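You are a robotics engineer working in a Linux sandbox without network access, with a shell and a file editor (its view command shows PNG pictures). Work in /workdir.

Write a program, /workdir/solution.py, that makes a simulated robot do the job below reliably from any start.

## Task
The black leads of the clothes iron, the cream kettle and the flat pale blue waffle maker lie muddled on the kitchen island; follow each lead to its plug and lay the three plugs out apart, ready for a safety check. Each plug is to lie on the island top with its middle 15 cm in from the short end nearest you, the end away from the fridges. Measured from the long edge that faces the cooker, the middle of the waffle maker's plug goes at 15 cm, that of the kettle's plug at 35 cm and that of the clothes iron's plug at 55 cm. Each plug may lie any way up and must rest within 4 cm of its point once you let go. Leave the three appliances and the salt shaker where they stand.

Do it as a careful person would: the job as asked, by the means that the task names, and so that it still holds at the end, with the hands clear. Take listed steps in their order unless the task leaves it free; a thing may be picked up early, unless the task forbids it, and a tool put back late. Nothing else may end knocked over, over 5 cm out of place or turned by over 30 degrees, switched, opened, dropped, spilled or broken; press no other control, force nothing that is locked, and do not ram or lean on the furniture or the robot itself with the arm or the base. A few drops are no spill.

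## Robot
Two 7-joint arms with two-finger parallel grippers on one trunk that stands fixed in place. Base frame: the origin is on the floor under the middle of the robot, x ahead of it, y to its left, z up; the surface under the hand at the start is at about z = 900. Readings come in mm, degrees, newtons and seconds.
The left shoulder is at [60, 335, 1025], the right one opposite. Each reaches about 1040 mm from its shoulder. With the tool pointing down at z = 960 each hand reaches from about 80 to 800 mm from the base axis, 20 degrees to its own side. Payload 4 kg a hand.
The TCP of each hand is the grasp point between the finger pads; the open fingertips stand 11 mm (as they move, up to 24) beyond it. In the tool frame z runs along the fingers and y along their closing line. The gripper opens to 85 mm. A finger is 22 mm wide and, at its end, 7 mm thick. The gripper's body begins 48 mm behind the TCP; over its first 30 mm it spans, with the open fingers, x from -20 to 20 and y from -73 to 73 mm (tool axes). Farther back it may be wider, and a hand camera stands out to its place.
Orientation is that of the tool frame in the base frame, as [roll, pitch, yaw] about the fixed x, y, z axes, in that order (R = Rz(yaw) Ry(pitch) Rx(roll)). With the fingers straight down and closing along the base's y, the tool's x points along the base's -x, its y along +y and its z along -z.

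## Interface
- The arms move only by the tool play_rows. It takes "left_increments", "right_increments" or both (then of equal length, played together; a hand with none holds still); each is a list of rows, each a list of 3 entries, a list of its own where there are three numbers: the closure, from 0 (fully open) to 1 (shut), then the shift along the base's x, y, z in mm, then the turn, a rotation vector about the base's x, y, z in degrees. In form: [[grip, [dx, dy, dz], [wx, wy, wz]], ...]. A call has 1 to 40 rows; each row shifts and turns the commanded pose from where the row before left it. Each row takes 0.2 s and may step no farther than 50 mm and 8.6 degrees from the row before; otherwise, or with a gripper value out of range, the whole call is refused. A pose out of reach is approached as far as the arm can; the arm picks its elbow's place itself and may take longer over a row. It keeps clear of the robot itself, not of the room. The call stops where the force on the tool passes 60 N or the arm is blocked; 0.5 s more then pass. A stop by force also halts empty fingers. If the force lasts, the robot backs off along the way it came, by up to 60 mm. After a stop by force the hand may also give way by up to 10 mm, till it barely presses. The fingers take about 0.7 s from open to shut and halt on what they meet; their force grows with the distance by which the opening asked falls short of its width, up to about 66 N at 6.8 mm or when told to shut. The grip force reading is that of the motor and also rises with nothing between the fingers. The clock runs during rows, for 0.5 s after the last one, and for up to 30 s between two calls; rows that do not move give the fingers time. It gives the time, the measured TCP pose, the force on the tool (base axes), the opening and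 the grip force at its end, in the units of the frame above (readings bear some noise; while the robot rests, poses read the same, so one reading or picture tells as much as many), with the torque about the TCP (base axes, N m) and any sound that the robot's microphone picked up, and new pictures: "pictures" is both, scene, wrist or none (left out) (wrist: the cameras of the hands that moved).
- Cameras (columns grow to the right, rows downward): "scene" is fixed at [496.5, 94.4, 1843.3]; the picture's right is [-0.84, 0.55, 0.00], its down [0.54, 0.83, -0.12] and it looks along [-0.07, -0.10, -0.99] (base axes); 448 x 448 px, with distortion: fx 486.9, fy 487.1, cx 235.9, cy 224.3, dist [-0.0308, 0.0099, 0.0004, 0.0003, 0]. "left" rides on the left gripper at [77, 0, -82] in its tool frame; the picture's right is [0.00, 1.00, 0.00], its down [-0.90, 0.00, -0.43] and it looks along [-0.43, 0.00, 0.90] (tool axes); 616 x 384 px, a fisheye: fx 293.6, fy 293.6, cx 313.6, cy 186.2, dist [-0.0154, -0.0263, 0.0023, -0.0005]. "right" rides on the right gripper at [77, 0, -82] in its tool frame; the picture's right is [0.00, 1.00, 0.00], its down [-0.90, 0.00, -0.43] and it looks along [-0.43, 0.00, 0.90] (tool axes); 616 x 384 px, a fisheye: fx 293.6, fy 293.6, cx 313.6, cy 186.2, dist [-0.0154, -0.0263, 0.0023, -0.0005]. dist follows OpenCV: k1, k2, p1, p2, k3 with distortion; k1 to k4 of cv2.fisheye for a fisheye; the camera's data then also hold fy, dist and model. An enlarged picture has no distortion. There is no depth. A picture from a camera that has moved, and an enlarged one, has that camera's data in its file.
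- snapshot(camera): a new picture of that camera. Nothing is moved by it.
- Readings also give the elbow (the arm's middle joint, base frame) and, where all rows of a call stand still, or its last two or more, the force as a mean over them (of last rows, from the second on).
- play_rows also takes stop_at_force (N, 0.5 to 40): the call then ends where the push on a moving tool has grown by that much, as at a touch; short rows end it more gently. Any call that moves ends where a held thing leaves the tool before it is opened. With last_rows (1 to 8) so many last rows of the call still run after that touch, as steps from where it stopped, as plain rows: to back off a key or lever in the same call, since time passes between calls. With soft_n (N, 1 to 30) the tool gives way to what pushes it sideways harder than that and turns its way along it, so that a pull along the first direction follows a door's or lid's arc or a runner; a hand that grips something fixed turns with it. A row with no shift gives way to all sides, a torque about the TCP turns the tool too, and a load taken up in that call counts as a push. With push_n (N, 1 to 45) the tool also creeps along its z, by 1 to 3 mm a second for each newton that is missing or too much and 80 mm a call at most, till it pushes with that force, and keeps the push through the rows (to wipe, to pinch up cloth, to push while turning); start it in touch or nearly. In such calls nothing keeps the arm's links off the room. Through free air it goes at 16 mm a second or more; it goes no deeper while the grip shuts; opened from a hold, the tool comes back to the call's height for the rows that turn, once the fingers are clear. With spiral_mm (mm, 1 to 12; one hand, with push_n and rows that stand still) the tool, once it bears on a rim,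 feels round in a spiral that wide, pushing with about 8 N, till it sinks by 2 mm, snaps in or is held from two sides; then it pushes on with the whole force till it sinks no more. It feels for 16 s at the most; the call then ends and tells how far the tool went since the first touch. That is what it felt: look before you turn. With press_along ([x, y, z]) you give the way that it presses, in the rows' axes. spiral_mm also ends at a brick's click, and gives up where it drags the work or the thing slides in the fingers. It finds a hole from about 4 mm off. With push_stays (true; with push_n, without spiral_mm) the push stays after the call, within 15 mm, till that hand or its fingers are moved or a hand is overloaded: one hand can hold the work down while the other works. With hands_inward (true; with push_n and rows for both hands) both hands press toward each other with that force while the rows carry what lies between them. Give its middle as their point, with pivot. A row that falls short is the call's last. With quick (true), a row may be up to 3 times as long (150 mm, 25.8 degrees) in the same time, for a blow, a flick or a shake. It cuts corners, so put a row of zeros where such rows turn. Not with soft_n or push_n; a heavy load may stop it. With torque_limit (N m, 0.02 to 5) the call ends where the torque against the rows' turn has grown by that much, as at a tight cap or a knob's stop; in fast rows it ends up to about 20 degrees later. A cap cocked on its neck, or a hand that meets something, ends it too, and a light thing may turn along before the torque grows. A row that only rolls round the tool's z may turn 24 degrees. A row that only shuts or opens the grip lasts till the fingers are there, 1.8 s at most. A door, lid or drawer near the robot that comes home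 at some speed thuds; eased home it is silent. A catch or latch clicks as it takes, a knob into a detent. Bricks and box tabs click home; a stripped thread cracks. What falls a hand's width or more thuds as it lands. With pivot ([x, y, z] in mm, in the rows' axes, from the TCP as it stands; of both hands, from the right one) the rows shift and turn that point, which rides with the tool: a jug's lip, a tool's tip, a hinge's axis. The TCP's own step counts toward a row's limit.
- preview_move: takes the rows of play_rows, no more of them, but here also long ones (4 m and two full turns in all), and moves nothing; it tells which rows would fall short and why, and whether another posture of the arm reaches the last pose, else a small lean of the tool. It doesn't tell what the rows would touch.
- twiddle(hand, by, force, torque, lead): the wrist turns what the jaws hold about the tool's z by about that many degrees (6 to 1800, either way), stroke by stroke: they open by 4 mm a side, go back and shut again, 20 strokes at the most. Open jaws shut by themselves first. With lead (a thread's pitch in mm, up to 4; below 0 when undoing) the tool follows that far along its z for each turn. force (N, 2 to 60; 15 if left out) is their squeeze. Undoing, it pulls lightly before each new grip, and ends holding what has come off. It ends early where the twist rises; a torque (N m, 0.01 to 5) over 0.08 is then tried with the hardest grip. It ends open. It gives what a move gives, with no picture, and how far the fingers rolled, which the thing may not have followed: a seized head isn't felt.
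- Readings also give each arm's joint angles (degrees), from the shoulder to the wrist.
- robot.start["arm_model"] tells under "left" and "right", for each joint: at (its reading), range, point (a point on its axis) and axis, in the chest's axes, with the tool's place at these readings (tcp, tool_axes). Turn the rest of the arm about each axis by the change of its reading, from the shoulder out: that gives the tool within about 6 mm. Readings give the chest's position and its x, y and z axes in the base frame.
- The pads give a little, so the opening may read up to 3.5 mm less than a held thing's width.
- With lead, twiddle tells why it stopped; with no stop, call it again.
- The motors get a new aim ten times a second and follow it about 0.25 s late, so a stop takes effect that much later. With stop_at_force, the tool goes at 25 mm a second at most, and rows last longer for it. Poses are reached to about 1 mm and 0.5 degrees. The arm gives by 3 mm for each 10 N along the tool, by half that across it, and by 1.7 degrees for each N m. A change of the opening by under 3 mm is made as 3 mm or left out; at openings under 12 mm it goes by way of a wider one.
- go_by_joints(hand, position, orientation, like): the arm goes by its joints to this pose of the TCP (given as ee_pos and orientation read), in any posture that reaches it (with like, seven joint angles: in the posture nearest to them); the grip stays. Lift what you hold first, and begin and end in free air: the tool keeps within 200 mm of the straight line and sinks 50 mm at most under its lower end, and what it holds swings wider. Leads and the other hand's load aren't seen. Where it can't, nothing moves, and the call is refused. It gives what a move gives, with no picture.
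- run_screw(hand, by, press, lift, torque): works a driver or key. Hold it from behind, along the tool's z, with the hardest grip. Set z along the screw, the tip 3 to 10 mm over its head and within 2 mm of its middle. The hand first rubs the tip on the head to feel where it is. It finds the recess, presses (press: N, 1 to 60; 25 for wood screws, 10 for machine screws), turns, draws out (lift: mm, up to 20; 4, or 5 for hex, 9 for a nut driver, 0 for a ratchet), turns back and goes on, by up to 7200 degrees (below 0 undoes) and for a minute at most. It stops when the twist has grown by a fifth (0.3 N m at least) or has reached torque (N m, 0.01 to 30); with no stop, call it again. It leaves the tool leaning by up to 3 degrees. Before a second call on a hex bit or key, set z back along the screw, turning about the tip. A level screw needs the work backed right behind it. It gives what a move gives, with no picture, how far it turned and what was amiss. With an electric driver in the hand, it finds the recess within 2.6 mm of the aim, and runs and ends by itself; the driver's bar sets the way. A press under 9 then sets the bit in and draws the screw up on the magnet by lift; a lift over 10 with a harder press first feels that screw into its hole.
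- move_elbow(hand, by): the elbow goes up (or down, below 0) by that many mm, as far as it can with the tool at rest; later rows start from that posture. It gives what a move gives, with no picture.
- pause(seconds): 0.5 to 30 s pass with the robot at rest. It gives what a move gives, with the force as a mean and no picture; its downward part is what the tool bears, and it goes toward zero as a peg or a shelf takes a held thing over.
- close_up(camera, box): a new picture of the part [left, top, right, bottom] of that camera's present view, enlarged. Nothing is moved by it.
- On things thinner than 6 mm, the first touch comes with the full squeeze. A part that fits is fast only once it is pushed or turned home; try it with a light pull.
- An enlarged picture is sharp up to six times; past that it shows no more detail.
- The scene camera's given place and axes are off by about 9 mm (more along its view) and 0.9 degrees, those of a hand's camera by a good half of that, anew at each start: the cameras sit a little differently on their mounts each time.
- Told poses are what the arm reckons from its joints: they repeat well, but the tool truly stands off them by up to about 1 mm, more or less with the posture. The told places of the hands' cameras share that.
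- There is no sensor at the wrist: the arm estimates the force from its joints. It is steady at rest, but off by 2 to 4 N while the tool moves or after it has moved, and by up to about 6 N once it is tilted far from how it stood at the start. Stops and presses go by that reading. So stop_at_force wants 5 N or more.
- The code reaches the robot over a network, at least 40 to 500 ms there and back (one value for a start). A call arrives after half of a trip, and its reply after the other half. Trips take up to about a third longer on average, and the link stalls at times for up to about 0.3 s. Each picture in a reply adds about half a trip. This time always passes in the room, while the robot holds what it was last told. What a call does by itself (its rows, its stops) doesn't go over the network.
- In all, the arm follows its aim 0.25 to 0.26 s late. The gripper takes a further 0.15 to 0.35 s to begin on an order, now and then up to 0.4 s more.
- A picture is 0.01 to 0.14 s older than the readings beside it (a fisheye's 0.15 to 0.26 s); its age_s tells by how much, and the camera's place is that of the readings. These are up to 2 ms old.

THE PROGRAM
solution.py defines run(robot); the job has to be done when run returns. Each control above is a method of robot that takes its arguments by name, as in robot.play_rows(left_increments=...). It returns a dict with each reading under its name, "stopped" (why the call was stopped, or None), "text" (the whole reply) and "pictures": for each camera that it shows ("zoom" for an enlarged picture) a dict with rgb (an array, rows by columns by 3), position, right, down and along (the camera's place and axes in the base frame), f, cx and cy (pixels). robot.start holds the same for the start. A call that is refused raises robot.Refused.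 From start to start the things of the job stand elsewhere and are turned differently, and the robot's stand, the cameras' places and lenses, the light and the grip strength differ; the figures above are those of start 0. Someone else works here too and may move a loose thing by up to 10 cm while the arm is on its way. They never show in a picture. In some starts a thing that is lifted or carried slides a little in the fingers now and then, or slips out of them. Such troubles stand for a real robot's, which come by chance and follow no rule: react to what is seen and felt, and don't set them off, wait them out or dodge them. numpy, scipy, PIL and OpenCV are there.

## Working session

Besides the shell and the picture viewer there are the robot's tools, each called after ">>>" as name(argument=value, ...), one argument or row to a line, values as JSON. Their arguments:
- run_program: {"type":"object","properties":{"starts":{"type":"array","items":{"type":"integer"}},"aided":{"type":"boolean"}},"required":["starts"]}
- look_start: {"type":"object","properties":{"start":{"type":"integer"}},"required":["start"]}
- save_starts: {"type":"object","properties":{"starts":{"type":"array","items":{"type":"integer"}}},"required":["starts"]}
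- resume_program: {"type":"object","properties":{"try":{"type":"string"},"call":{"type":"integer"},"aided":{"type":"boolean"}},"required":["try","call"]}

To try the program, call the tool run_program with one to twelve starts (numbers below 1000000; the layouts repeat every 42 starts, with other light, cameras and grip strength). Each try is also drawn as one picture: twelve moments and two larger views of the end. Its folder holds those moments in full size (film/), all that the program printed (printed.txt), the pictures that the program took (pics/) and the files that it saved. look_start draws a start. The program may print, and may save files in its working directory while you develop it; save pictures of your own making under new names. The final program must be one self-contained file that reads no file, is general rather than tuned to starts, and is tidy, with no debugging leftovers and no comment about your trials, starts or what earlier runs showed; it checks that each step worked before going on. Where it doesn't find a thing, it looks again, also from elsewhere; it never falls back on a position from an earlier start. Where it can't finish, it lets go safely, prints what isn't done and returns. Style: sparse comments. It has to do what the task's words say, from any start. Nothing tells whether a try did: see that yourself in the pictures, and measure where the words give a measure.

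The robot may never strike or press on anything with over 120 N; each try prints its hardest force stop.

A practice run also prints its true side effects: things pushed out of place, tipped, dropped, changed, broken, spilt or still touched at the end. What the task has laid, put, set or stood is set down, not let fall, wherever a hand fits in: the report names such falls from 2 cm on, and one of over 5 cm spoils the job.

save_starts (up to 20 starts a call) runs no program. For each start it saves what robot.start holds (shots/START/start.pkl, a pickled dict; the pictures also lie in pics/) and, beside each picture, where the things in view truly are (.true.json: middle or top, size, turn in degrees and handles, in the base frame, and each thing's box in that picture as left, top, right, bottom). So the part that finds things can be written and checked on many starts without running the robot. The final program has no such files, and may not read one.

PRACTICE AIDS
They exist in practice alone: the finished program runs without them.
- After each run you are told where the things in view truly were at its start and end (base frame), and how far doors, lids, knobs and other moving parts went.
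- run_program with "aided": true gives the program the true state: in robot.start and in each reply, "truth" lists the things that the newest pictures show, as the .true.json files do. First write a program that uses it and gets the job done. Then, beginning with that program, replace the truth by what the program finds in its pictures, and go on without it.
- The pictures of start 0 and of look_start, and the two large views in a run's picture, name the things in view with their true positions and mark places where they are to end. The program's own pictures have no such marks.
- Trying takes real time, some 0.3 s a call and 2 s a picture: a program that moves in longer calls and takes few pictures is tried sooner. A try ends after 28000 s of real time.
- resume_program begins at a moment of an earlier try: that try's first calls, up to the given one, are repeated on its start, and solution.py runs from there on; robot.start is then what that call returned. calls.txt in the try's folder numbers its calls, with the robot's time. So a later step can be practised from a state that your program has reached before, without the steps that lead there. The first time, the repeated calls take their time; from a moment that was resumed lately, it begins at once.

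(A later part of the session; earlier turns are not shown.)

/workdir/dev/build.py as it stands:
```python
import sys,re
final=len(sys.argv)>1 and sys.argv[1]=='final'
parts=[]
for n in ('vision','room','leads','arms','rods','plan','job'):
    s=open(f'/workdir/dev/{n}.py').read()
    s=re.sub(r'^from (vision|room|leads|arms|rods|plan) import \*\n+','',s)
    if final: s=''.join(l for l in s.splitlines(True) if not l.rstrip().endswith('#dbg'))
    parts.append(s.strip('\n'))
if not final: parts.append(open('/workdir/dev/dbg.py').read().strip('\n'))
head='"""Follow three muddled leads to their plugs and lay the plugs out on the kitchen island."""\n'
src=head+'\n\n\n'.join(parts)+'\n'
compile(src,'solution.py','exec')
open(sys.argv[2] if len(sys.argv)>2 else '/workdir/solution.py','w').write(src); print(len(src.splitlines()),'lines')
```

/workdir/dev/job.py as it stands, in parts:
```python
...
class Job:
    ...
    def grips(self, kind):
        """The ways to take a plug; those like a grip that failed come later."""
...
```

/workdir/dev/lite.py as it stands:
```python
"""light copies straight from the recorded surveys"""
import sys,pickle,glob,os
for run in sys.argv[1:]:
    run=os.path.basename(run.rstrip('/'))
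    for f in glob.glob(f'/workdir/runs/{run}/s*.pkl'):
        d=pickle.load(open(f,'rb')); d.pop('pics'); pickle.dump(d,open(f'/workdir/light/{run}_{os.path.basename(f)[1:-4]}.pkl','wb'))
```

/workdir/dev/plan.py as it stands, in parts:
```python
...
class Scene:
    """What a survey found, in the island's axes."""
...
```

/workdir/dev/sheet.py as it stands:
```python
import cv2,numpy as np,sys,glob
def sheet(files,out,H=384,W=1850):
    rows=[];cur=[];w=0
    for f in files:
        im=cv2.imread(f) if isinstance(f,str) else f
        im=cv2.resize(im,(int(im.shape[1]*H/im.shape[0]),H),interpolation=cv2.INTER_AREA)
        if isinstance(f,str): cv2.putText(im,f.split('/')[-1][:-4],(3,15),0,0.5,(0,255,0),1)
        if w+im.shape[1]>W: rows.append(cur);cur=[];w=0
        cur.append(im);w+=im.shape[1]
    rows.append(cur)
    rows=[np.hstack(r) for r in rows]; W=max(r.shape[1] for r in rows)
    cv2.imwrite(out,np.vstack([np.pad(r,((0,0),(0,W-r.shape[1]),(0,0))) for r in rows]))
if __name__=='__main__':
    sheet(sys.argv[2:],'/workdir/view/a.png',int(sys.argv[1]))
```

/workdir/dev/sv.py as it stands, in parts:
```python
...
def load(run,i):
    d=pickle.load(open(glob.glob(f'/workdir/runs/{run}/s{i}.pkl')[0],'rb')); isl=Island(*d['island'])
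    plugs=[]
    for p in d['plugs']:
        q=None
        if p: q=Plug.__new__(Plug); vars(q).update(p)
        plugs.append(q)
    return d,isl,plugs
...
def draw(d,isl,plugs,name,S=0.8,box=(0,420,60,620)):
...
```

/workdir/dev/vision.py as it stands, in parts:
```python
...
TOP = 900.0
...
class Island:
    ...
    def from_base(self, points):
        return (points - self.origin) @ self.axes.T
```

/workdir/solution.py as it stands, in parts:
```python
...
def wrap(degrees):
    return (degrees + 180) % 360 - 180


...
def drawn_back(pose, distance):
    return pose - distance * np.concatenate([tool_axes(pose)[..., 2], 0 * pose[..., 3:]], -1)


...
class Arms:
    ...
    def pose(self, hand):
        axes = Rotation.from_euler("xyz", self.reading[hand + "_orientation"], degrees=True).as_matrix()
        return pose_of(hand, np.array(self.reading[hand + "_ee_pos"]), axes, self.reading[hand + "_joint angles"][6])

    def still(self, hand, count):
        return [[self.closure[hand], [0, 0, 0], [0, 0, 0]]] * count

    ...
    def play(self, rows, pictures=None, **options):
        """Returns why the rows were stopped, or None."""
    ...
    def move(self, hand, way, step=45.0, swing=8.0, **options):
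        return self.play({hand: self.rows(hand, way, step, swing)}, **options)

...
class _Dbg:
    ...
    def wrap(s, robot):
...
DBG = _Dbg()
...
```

```bash
cd /workdir/dev; export OMP_NUM_THREADS=1 OPENBLAS_NUM_THREADS=1; python lite.py ../runs/017* >/dev/null; cat > t46.py <<'EOF'
from sv import *
import glob,os
out=[];msg=[]
for n in range(42):
    fs=sorted(glob.glob(f'/workdir/runs/*_start{n}/s0.pkl'))
    if not fs: continue
    run=fs[-1].split('/')[-2]
    try: d,isl,ps=load(run,0); out.append(draw(d,isl,ps,str(n),S=0.56,box=(90,420,60,560)))
    except Exception as e: print(run,e); continue
    sc=Scene(isl,d['solid'],isl.from_base(np.r_[d['K'],TOP])[:2],ps,d['leads'],d['strays'])
    msg.append('%s:%s %s'%(run[:3]+'_'+str(n),[round(sc.grips(k)[0].cost) if ps[k] and sc.grips(k) else -1 for k in range(3)],[p and 5*len(p.lead) for p in ps[:2]]))
print('  '.join(msg))
sheet(out,'/workdir/view/a.png',185,1700)
EOF
python t46.py
```

```text
009_0:[0, 21, 11] [425, 320]  010_1:[24, 49, 3] [430, 320]  010_2:[-1, -1, -1] [None, None]  010_3:[1, 2, 9] [430, 320]  010_4:[37, 30, 60] [430, 320]  015_5:[48, 2, 2] [445, 325]  011_6:[1, 6, 9] [430, 325]  010_7:[1, 1, 14] [425, 320]  010_8:[1, -1, 10] [430, None]  010_9:[0, 6, 2] [425, 315]  010_10:[9, -1, 2] [430, None]  010_11:[9, 2, 34] [425, 320]  010_12:[33, 27, -1] [430, 320]  011_13:[0, 49, 10] [415, 340]  011_14:[14, 41, 5] [420, 325]  011_15:[15, 3, 5] [415, 320]  011_16:[0, 4, 10] [425, 320]  015_17:[5, 38, 2] [450, 325]  011_18:[0, 0, 5] [425, 330]  015_19:[2, 0, 2] [450, 325]  015_20:[8, 9, 2] [450, 335]  013_21:[10, 5, 16] [430, 320]  017_22:[6, 10, 0] [450, 325]  017_23:[2, 14, 2] [450, 325]  015_24:[0, 46, 7] [440, 320]  013_25:[16, 2, 11] [425, 325]  013_26:[4, 35, 5] [425, 320]  016_27:[0, 3, 0] [95, 325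]  016_28:[0, 22, 3] [450, 325]  015_29:[12, 7, 12] [455, 325]  016_30:[2, 17, 2] [450, 320]  016_31:[4, 62, 2] [455, 325]  016_32:[1, 19, 24] [445, 320]  016_33:[4, 5, 3] [450, 330]  016_34:[0, 6, 2] [450, 325]  016_35:[5, 2, 3] [450, 325]  017_36:[7, 0, 2] [445, 330]  017_37:[5, 39, 6] [445, 320]  017_38:[13, 0, 3] [440, 325]  017_39:[32, 0, 2] [450, 320]  017_40:[17, 2, 9] [450, 325]  017_41:[0, 14, 12] [445, 415]
```

View /workdir/view/a.png

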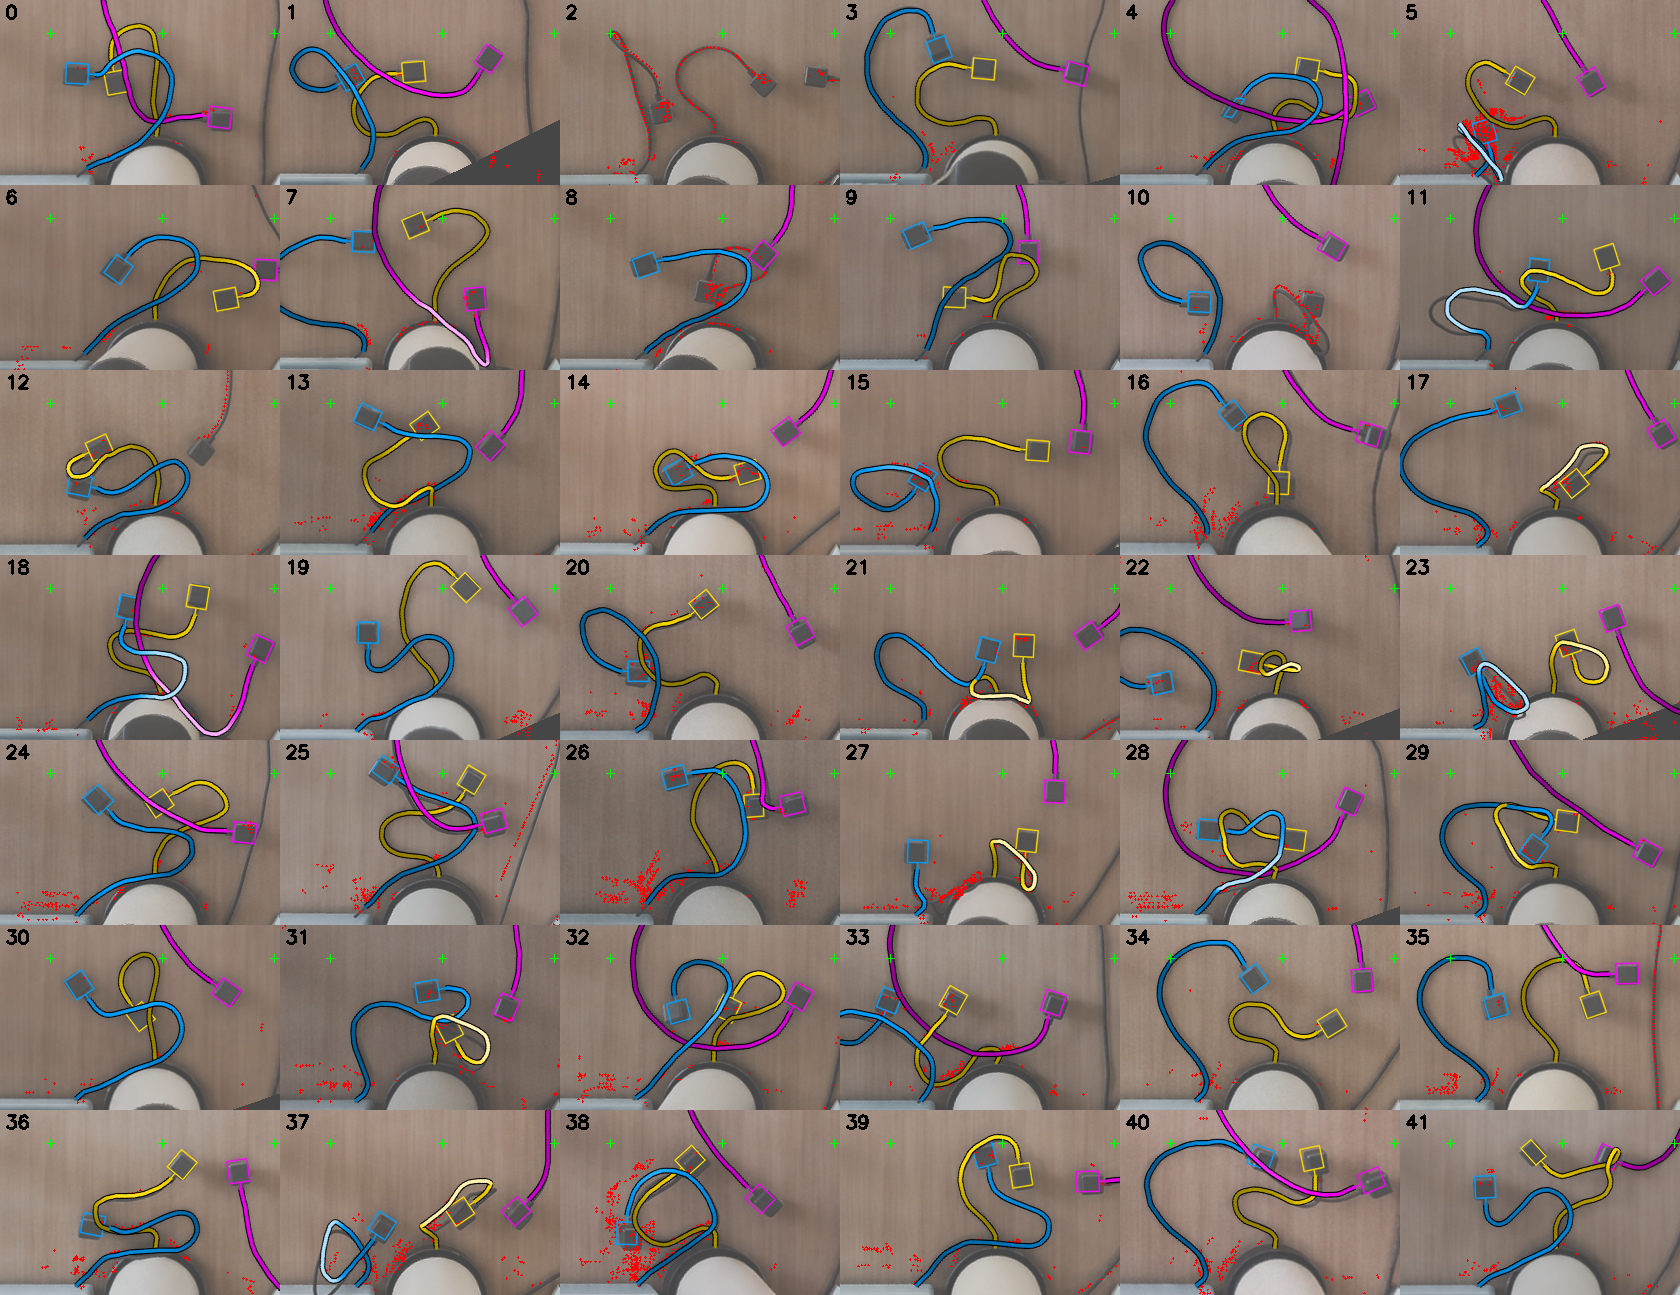

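```bash
cd /workdir/dev; sed -n 160,171p ../runs/016_start31/calls.txt; python build.py; python - <<'EOF'
s=open('/workdir/solution.py').read()
s+='''

def run(robot):
    robot = DBG.wrap(robot); arms = Arms(robot); hand = "left"
    def tell(tag):
        T = {t["name"]: t for t in arms.reading.get("truth") or ()}
        print(tag, arms.reading[hand + "_opening"], np.round(arms.reading[hand + "_force"]), [T[n]["centre"] for n in ("kettle", "kettle base plug") if n in T])
    tell("start")
    for w in (30, 43, 56):
        arms.closure[hand] = 1 - w / 85; arms.play({hand: arms.still(hand, 2)}, "both"); tell("open")
    arms.move(hand, [drawn_back(arms.pose(hand), 24)], step=12, pictures="both"); tell("back")
    for w in (70, 85):
        arms.closure[hand] = 1 - w / 85; arms.play({hand: arms.still(hand, 2)}, "both"); tell("open")
    for _ in range(4):
        arms.move(hand, [drawn_back(arms.pose(hand), 15)], step=12, pictures="both"); tell("back")
'''
open('/workdir/solution.py','w').write(s)
EOF
```

```text
160 512.9 s close_up
161 534.6 s play_rows
162 536.9 s play_rows
163 540.4 s play_rows
164 543.0 s play_rows
165 546.8 s play_rows
166 549.7 s play_rows
167 552.9 s play_rows
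168 555.2 s play_rows
169 559.6 s play_rows
170 562.9 s go_by_joints
171 563.0 s close_up
1577 lines
```

>>> resume_program(
  try="016_start31",
  call=164,
  aided=true,
)

```text
start 31: the program ran to its end; ended at 557 s after 10 calls; force stops 0; side effects: kettle was pushed out of place; picture: runs/018_start31/film.png
truly, at the start (base frame, mm): waffle iron plug middle [567.0, -49.0, 921.0], turned 143.0 degrees; island top top [887.0, -329.0, 900.0], turned -45.0 degrees; kettle base plug middle [643.0, -69.0, 921.0], turned 71.0 degrees; iron plug middle [688.0, 30.0, 921.0], turned -157.0 degrees; waffle iron cord middle [577.0, -129.0, 922.0]; kettle base cord middle [665.0, -72.0, 948.0]; kettle lid middle [730.0, -188.0, 1115.0], turned to -0.0 degrees (shut 0.0, open 82.0); kettle middle [751.0, -169.0, 1014.0], turned 45.0 degrees; waffle iron lid middle [628.0, -402.0, 955.0], turned to -0.0 degrees (shut 0.0, open 100.0); kettle base middle [728.0, -191.0, 911.0], turned 45.0 degrees; waffle iron middle [635.0, -408.0, 931.0], turned 45.0 degrees
truly, at the end (base frame, mm): waffle iron plug middle [402.0, -138.0, 919.0], turned 175.0 degrees; island top top [887.0, -329.0, 900.0], turned -45.0 degrees; kettle base plug middle [596.0, 72.0, 923.0], turned 47.0 degrees; iron plug middle [687.0, 156.0, 921.0], turned -155.0 degrees; waffle iron lid middle [628.0, -402.0, 955.0], turned to -0.0 degrees (shut 0.0, open 100.0); waffle iron middle [635.0, -408.0, 931.0], turned 45.0 degrees; kettle base cord middle [627.0, 48.0, 935.0]; waffle iron dial middle [758.0, -461.0, 931.0], turned to 0.0 degrees (shut 0.0, open 200.0); kettle lid middle [675.0, -96.0, 1115.0], turned to -0.0 degrees (shut 0.0, open 82.0); waffle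 iron cord middle [492.0, -185.0, 910.0]; kettle middle [683.0, -69.0, 1014.0], turned 74.0 degrees
truly, parts that move: kettle lid turns from 0 (shut) to 82 (open) degrees: -0 at the start, -0 to -0 on the way, -0 at the end; waffle iron lid turns from 0 (shut) to 100 (open) degrees: -0 at the start, -0 to -0 on the way, -0 at the end; right stool seat slides from 0 (shut) to 140 (open) mm: 135 at the start, 135 to 135 on the way, 135 at the end; kettle switch turns from 0 (shut) to 14 (open) degrees: 0 at the start, 0 to 0 on the way, 0 at the end; waffle iron dial turns from 0 (shut) to 200 (open) degrees: 0 at the start, 0 to 0 on the way, 0 at the end
start 85.2 [ 1. -1. -1.] [[683.0, -69.0, 1014.0], [596.0, 72.0, 923.0]]
open 29.6 [ 0. -1. -1.] [[683.0, -69.0, 1014.0], [596.0, 72.0, 923.0]]
open 42.8 [ 1. -1. -1.] [[683.0, -69.0, 1014.0], [596.0, 72.0, 923.0]]
open 55.6 [ 1. -1. -1.] [[683.0, -69.0, 1014.0], [596.0, 72.0, 923.0]]
back 55.6 [0. 1. 0.] [[683.0, -69.0, 1014.0], [596.0, 72.0, 923.0]]
open 70.8 [0. 0. 0.] [[683.0, -69.0, 1014.0], [596.0, 72.0, 923.0]]
open 85.2 [0. 0. 0.] [[683.0, -69.0, 1014.0], [596.0, 72.0, 923.0]]
back 85.2 [ 0.  0. -1.] [[683.0, -69.0, 1014.0], [596.0, 72.0, 923.0]]
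back 85.2 [ 1. -1. -1.] [[683.0, -69.0, 1014.0], [596.0, 72.0, 923.0]]
back 85.2 [ 1. -1. -0.] [[683.0, -69.0, 1014.0], [596.0, 72.0, 923.0]]
back 85.2 [0. 0. 0.] [[683.0, -69.0, 1014.0], [596.0, 72.0, 923.0]]
```

```bash
awk '$2>462 && $2<485' /workdir/runs/016_start31/calls.txt; grep -n "t47[0-9]\|t46[0-9]" /workdir/runs/016_start31/log.txt | cut -c1-20,135-230
```

```text
137 464.2 s play_rows
138 465.8 s play_rows
139 467.0 s play_rows
140 468.3 s play_rows
141 469.6 s play_rows
142 470.8 s play_rows
143 472.1 s play_rows
144 472.6 s play_rows
145 474.3 s play_rows
146 475.3 s play_rows
147 477.3 s play_rows
148 478.7 s play_rows
74:   down        w(id': 4, 'kettle': 3, 'kettle base': 4, 'kettle switch': 3}
75:   grip 36.8   w(id': 4, 'kettle': 3, 'kettle base': 4, 'kettle switch': 3}
77:   peak        w(: 4, 'kettle': 3, 'kettle base': 4, 'kettle switch': 3}
78:   over        w(: 4, 'kettle': 3, 'kettle base': 4, 'kettle switch': 3}
81:   free        w(: 96, 'kettle': 91, 'kettle base': 97, 'kettle switch': 3}
```

>>> resume_program(
  try="016_start31",
  call=144,
  aided=true,
)

```text
start 31: the program ran to its end; ended at 487 s after 10 calls; force stops 0; side effects: kettle base cord is still touched; picture: runs/019_start31/film.png
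truly, at the start (base frame, mm): waffle iron plug middle [567.0, -49.0, 921.0], turned 143.0 degrees; island top top [887.0, -329.0, 900.0], turned -45.0 degrees; kettle base plug middle [643.0, -69.0, 921.0], turned 71.0 degrees; iron plug middle [688.0, 30.0, 921.0], turned -157.0 degrees; waffle iron cord middle [577.0, -129.0, 922.0]; kettle base cord middle [665.0, -72.0, 948.0]; kettle lid middle [730.0, -188.0, 1115.0], turned to -0.0 degrees (shut 0.0, open 82.0); kettle middle [751.0, -169.0, 1014.0], turned 45.0 degrees; waffle iron lid middle [628.0, -402.0, 955.0], turned to -0.0 degrees (shut 0.0, open 100.0); kettle base middle [728.0, -191.0, 911.0], turned 45.0 degrees; waffle iron middle [635.0, -408.0, 931.0], turned 45.0 degrees
truly, at the end (base frame, mm): island top top [887.0, -329.0, 900.0], turned -45.0 degrees; kettle base plug middle [616.0, 29.0, 965.0], turned 130.0 degrees; iron plug middle [687.0, 156.0, 921.0], turned -155.0 degrees; kettle base cord middle [616.0, 11.0, 1017.0]; kettle middle [713.0, -108.0, 1021.0], turned 35.0 degrees; kettle lid middle [697.0, -132.0, 1122.0], turned to -0.0 degrees (shut 0.0, open 82.0); kettle base middle [679.0, -117.0, 920.0], turned 34.0 degrees; waffle iron cord middle [492.0, -185.0, 910.0]; waffle iron lid middle [628.0, -402.0, 955.0], turned to -0.0 degrees (shut 0.0, open 100.0); iron cord middle [758.0, 58.0, 805.0]; waffle iron middle [635.0, -408.0, 931.0], turned 45.0 degrees; waffle iron dial middle [758.0, -461.0, 931.0], turned to 0.0 degrees (shut 0.0, open 200.0); right stool seat middle [825.0, 106.0, 747.0], slid to 135.0 (shut 0.0, open 140.0); iron middle [969.0, -120.0, 976.0], turned -45.0 degrees
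truly, parts that move: kettle lid turns from 0 (shut) to 82 (open) degrees: -0 at the start, -0 to -0 on the way, -0 at the end; waffle iron lid turns from 0 (shut) to 100 (open) degrees: -0 at the start, -0 to -0 on the way, -0 at the end; right stool seat slides from 0 (shut) to 140 (open) mm: 135 at the start, 135 to 135 on the way, 135 at the end; iron heat dial turns from 0 (shut) to 270 (open) degrees: 0 at the start, 0 to 0 on the way, 0 at the end; kettle switch turns from 0 (shut) to 14 (open) degrees: 0 at the start, 0 to 0 on the way, 0 at the end; waffle iron dial turns from 0 (shut) to 200 (open) degrees: 0 at the start, 0 to 0 on the way, 0 at the end
start 20.0 [ 1.  2. -1.] [[750.0, -166.0, 1014.0], [629.0, -40.0, 923.0]]
open 30.0 [ 1.  1. -1.] [[750.0, -166.0, 1014.0], [628.0, -36.0, 921.0]]
open 42.8 [ 1.  1. -2.] [[750.0, -166.0, 1014.0], [628.0, -34.0, 921.0]]
open 55.6 [ 2. -0. -1.] [[750.0, -166.0, 1014.0], [632.0, -31.0, 921.0]]
back 54.8 [ 4. -5. -6.] [[750.0, -166.0, 1014.0], [640.0, -11.0, 920.0]]
open 69.2 [ 3. -2. -4.] [[750.0, -160.0, 1014.0], [639.0, -10.0, 919.0]]
open 84.4 [ 3. -2. -4.] [[748.0, -154.0, 1014.0], [637.0, -6.0, 919.0]]
back 84.8 [ 3. -2. -5.] [[735.0, -134.0, 1014.0], [629.0, 17.0, 921.0]]
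back 84.8 [ 1. -2. -6.] [[718.0, -116.0, 1014.0], [620.0, 27.0, 935.0]]
back 84.4 [ 2. -2. -9.] [[706.0, -101.0, 1014.0], [614.0, 31.0, 950.0]]
back 84.4 [ 3. -1. -8.] [[713.0, -108.0, 1021.0], [612.0, 29.0, 967.0]]
```

```bash
cd /workdir/runs/019_start31/pics; ls | grep png | tr '\n' ' '; python /workdir/dev/sheet.py 384 $(ls *left.png | sed -n '1p;3p;4p;6p;8p;10p')
```

```text
177_scene.png 178_left.png 178_scene.png 179_left.png 179_scene.png 180_left.png 180_scene.png 181_left.png 181_scene.png 182_left.png 182_scene.png 183_left.png 183_scene.png 184_left.png 184_scene.png 185_left.png 185_scene.png 186_left.png 186_scene.png 187_left.png 187_scene.png 
```

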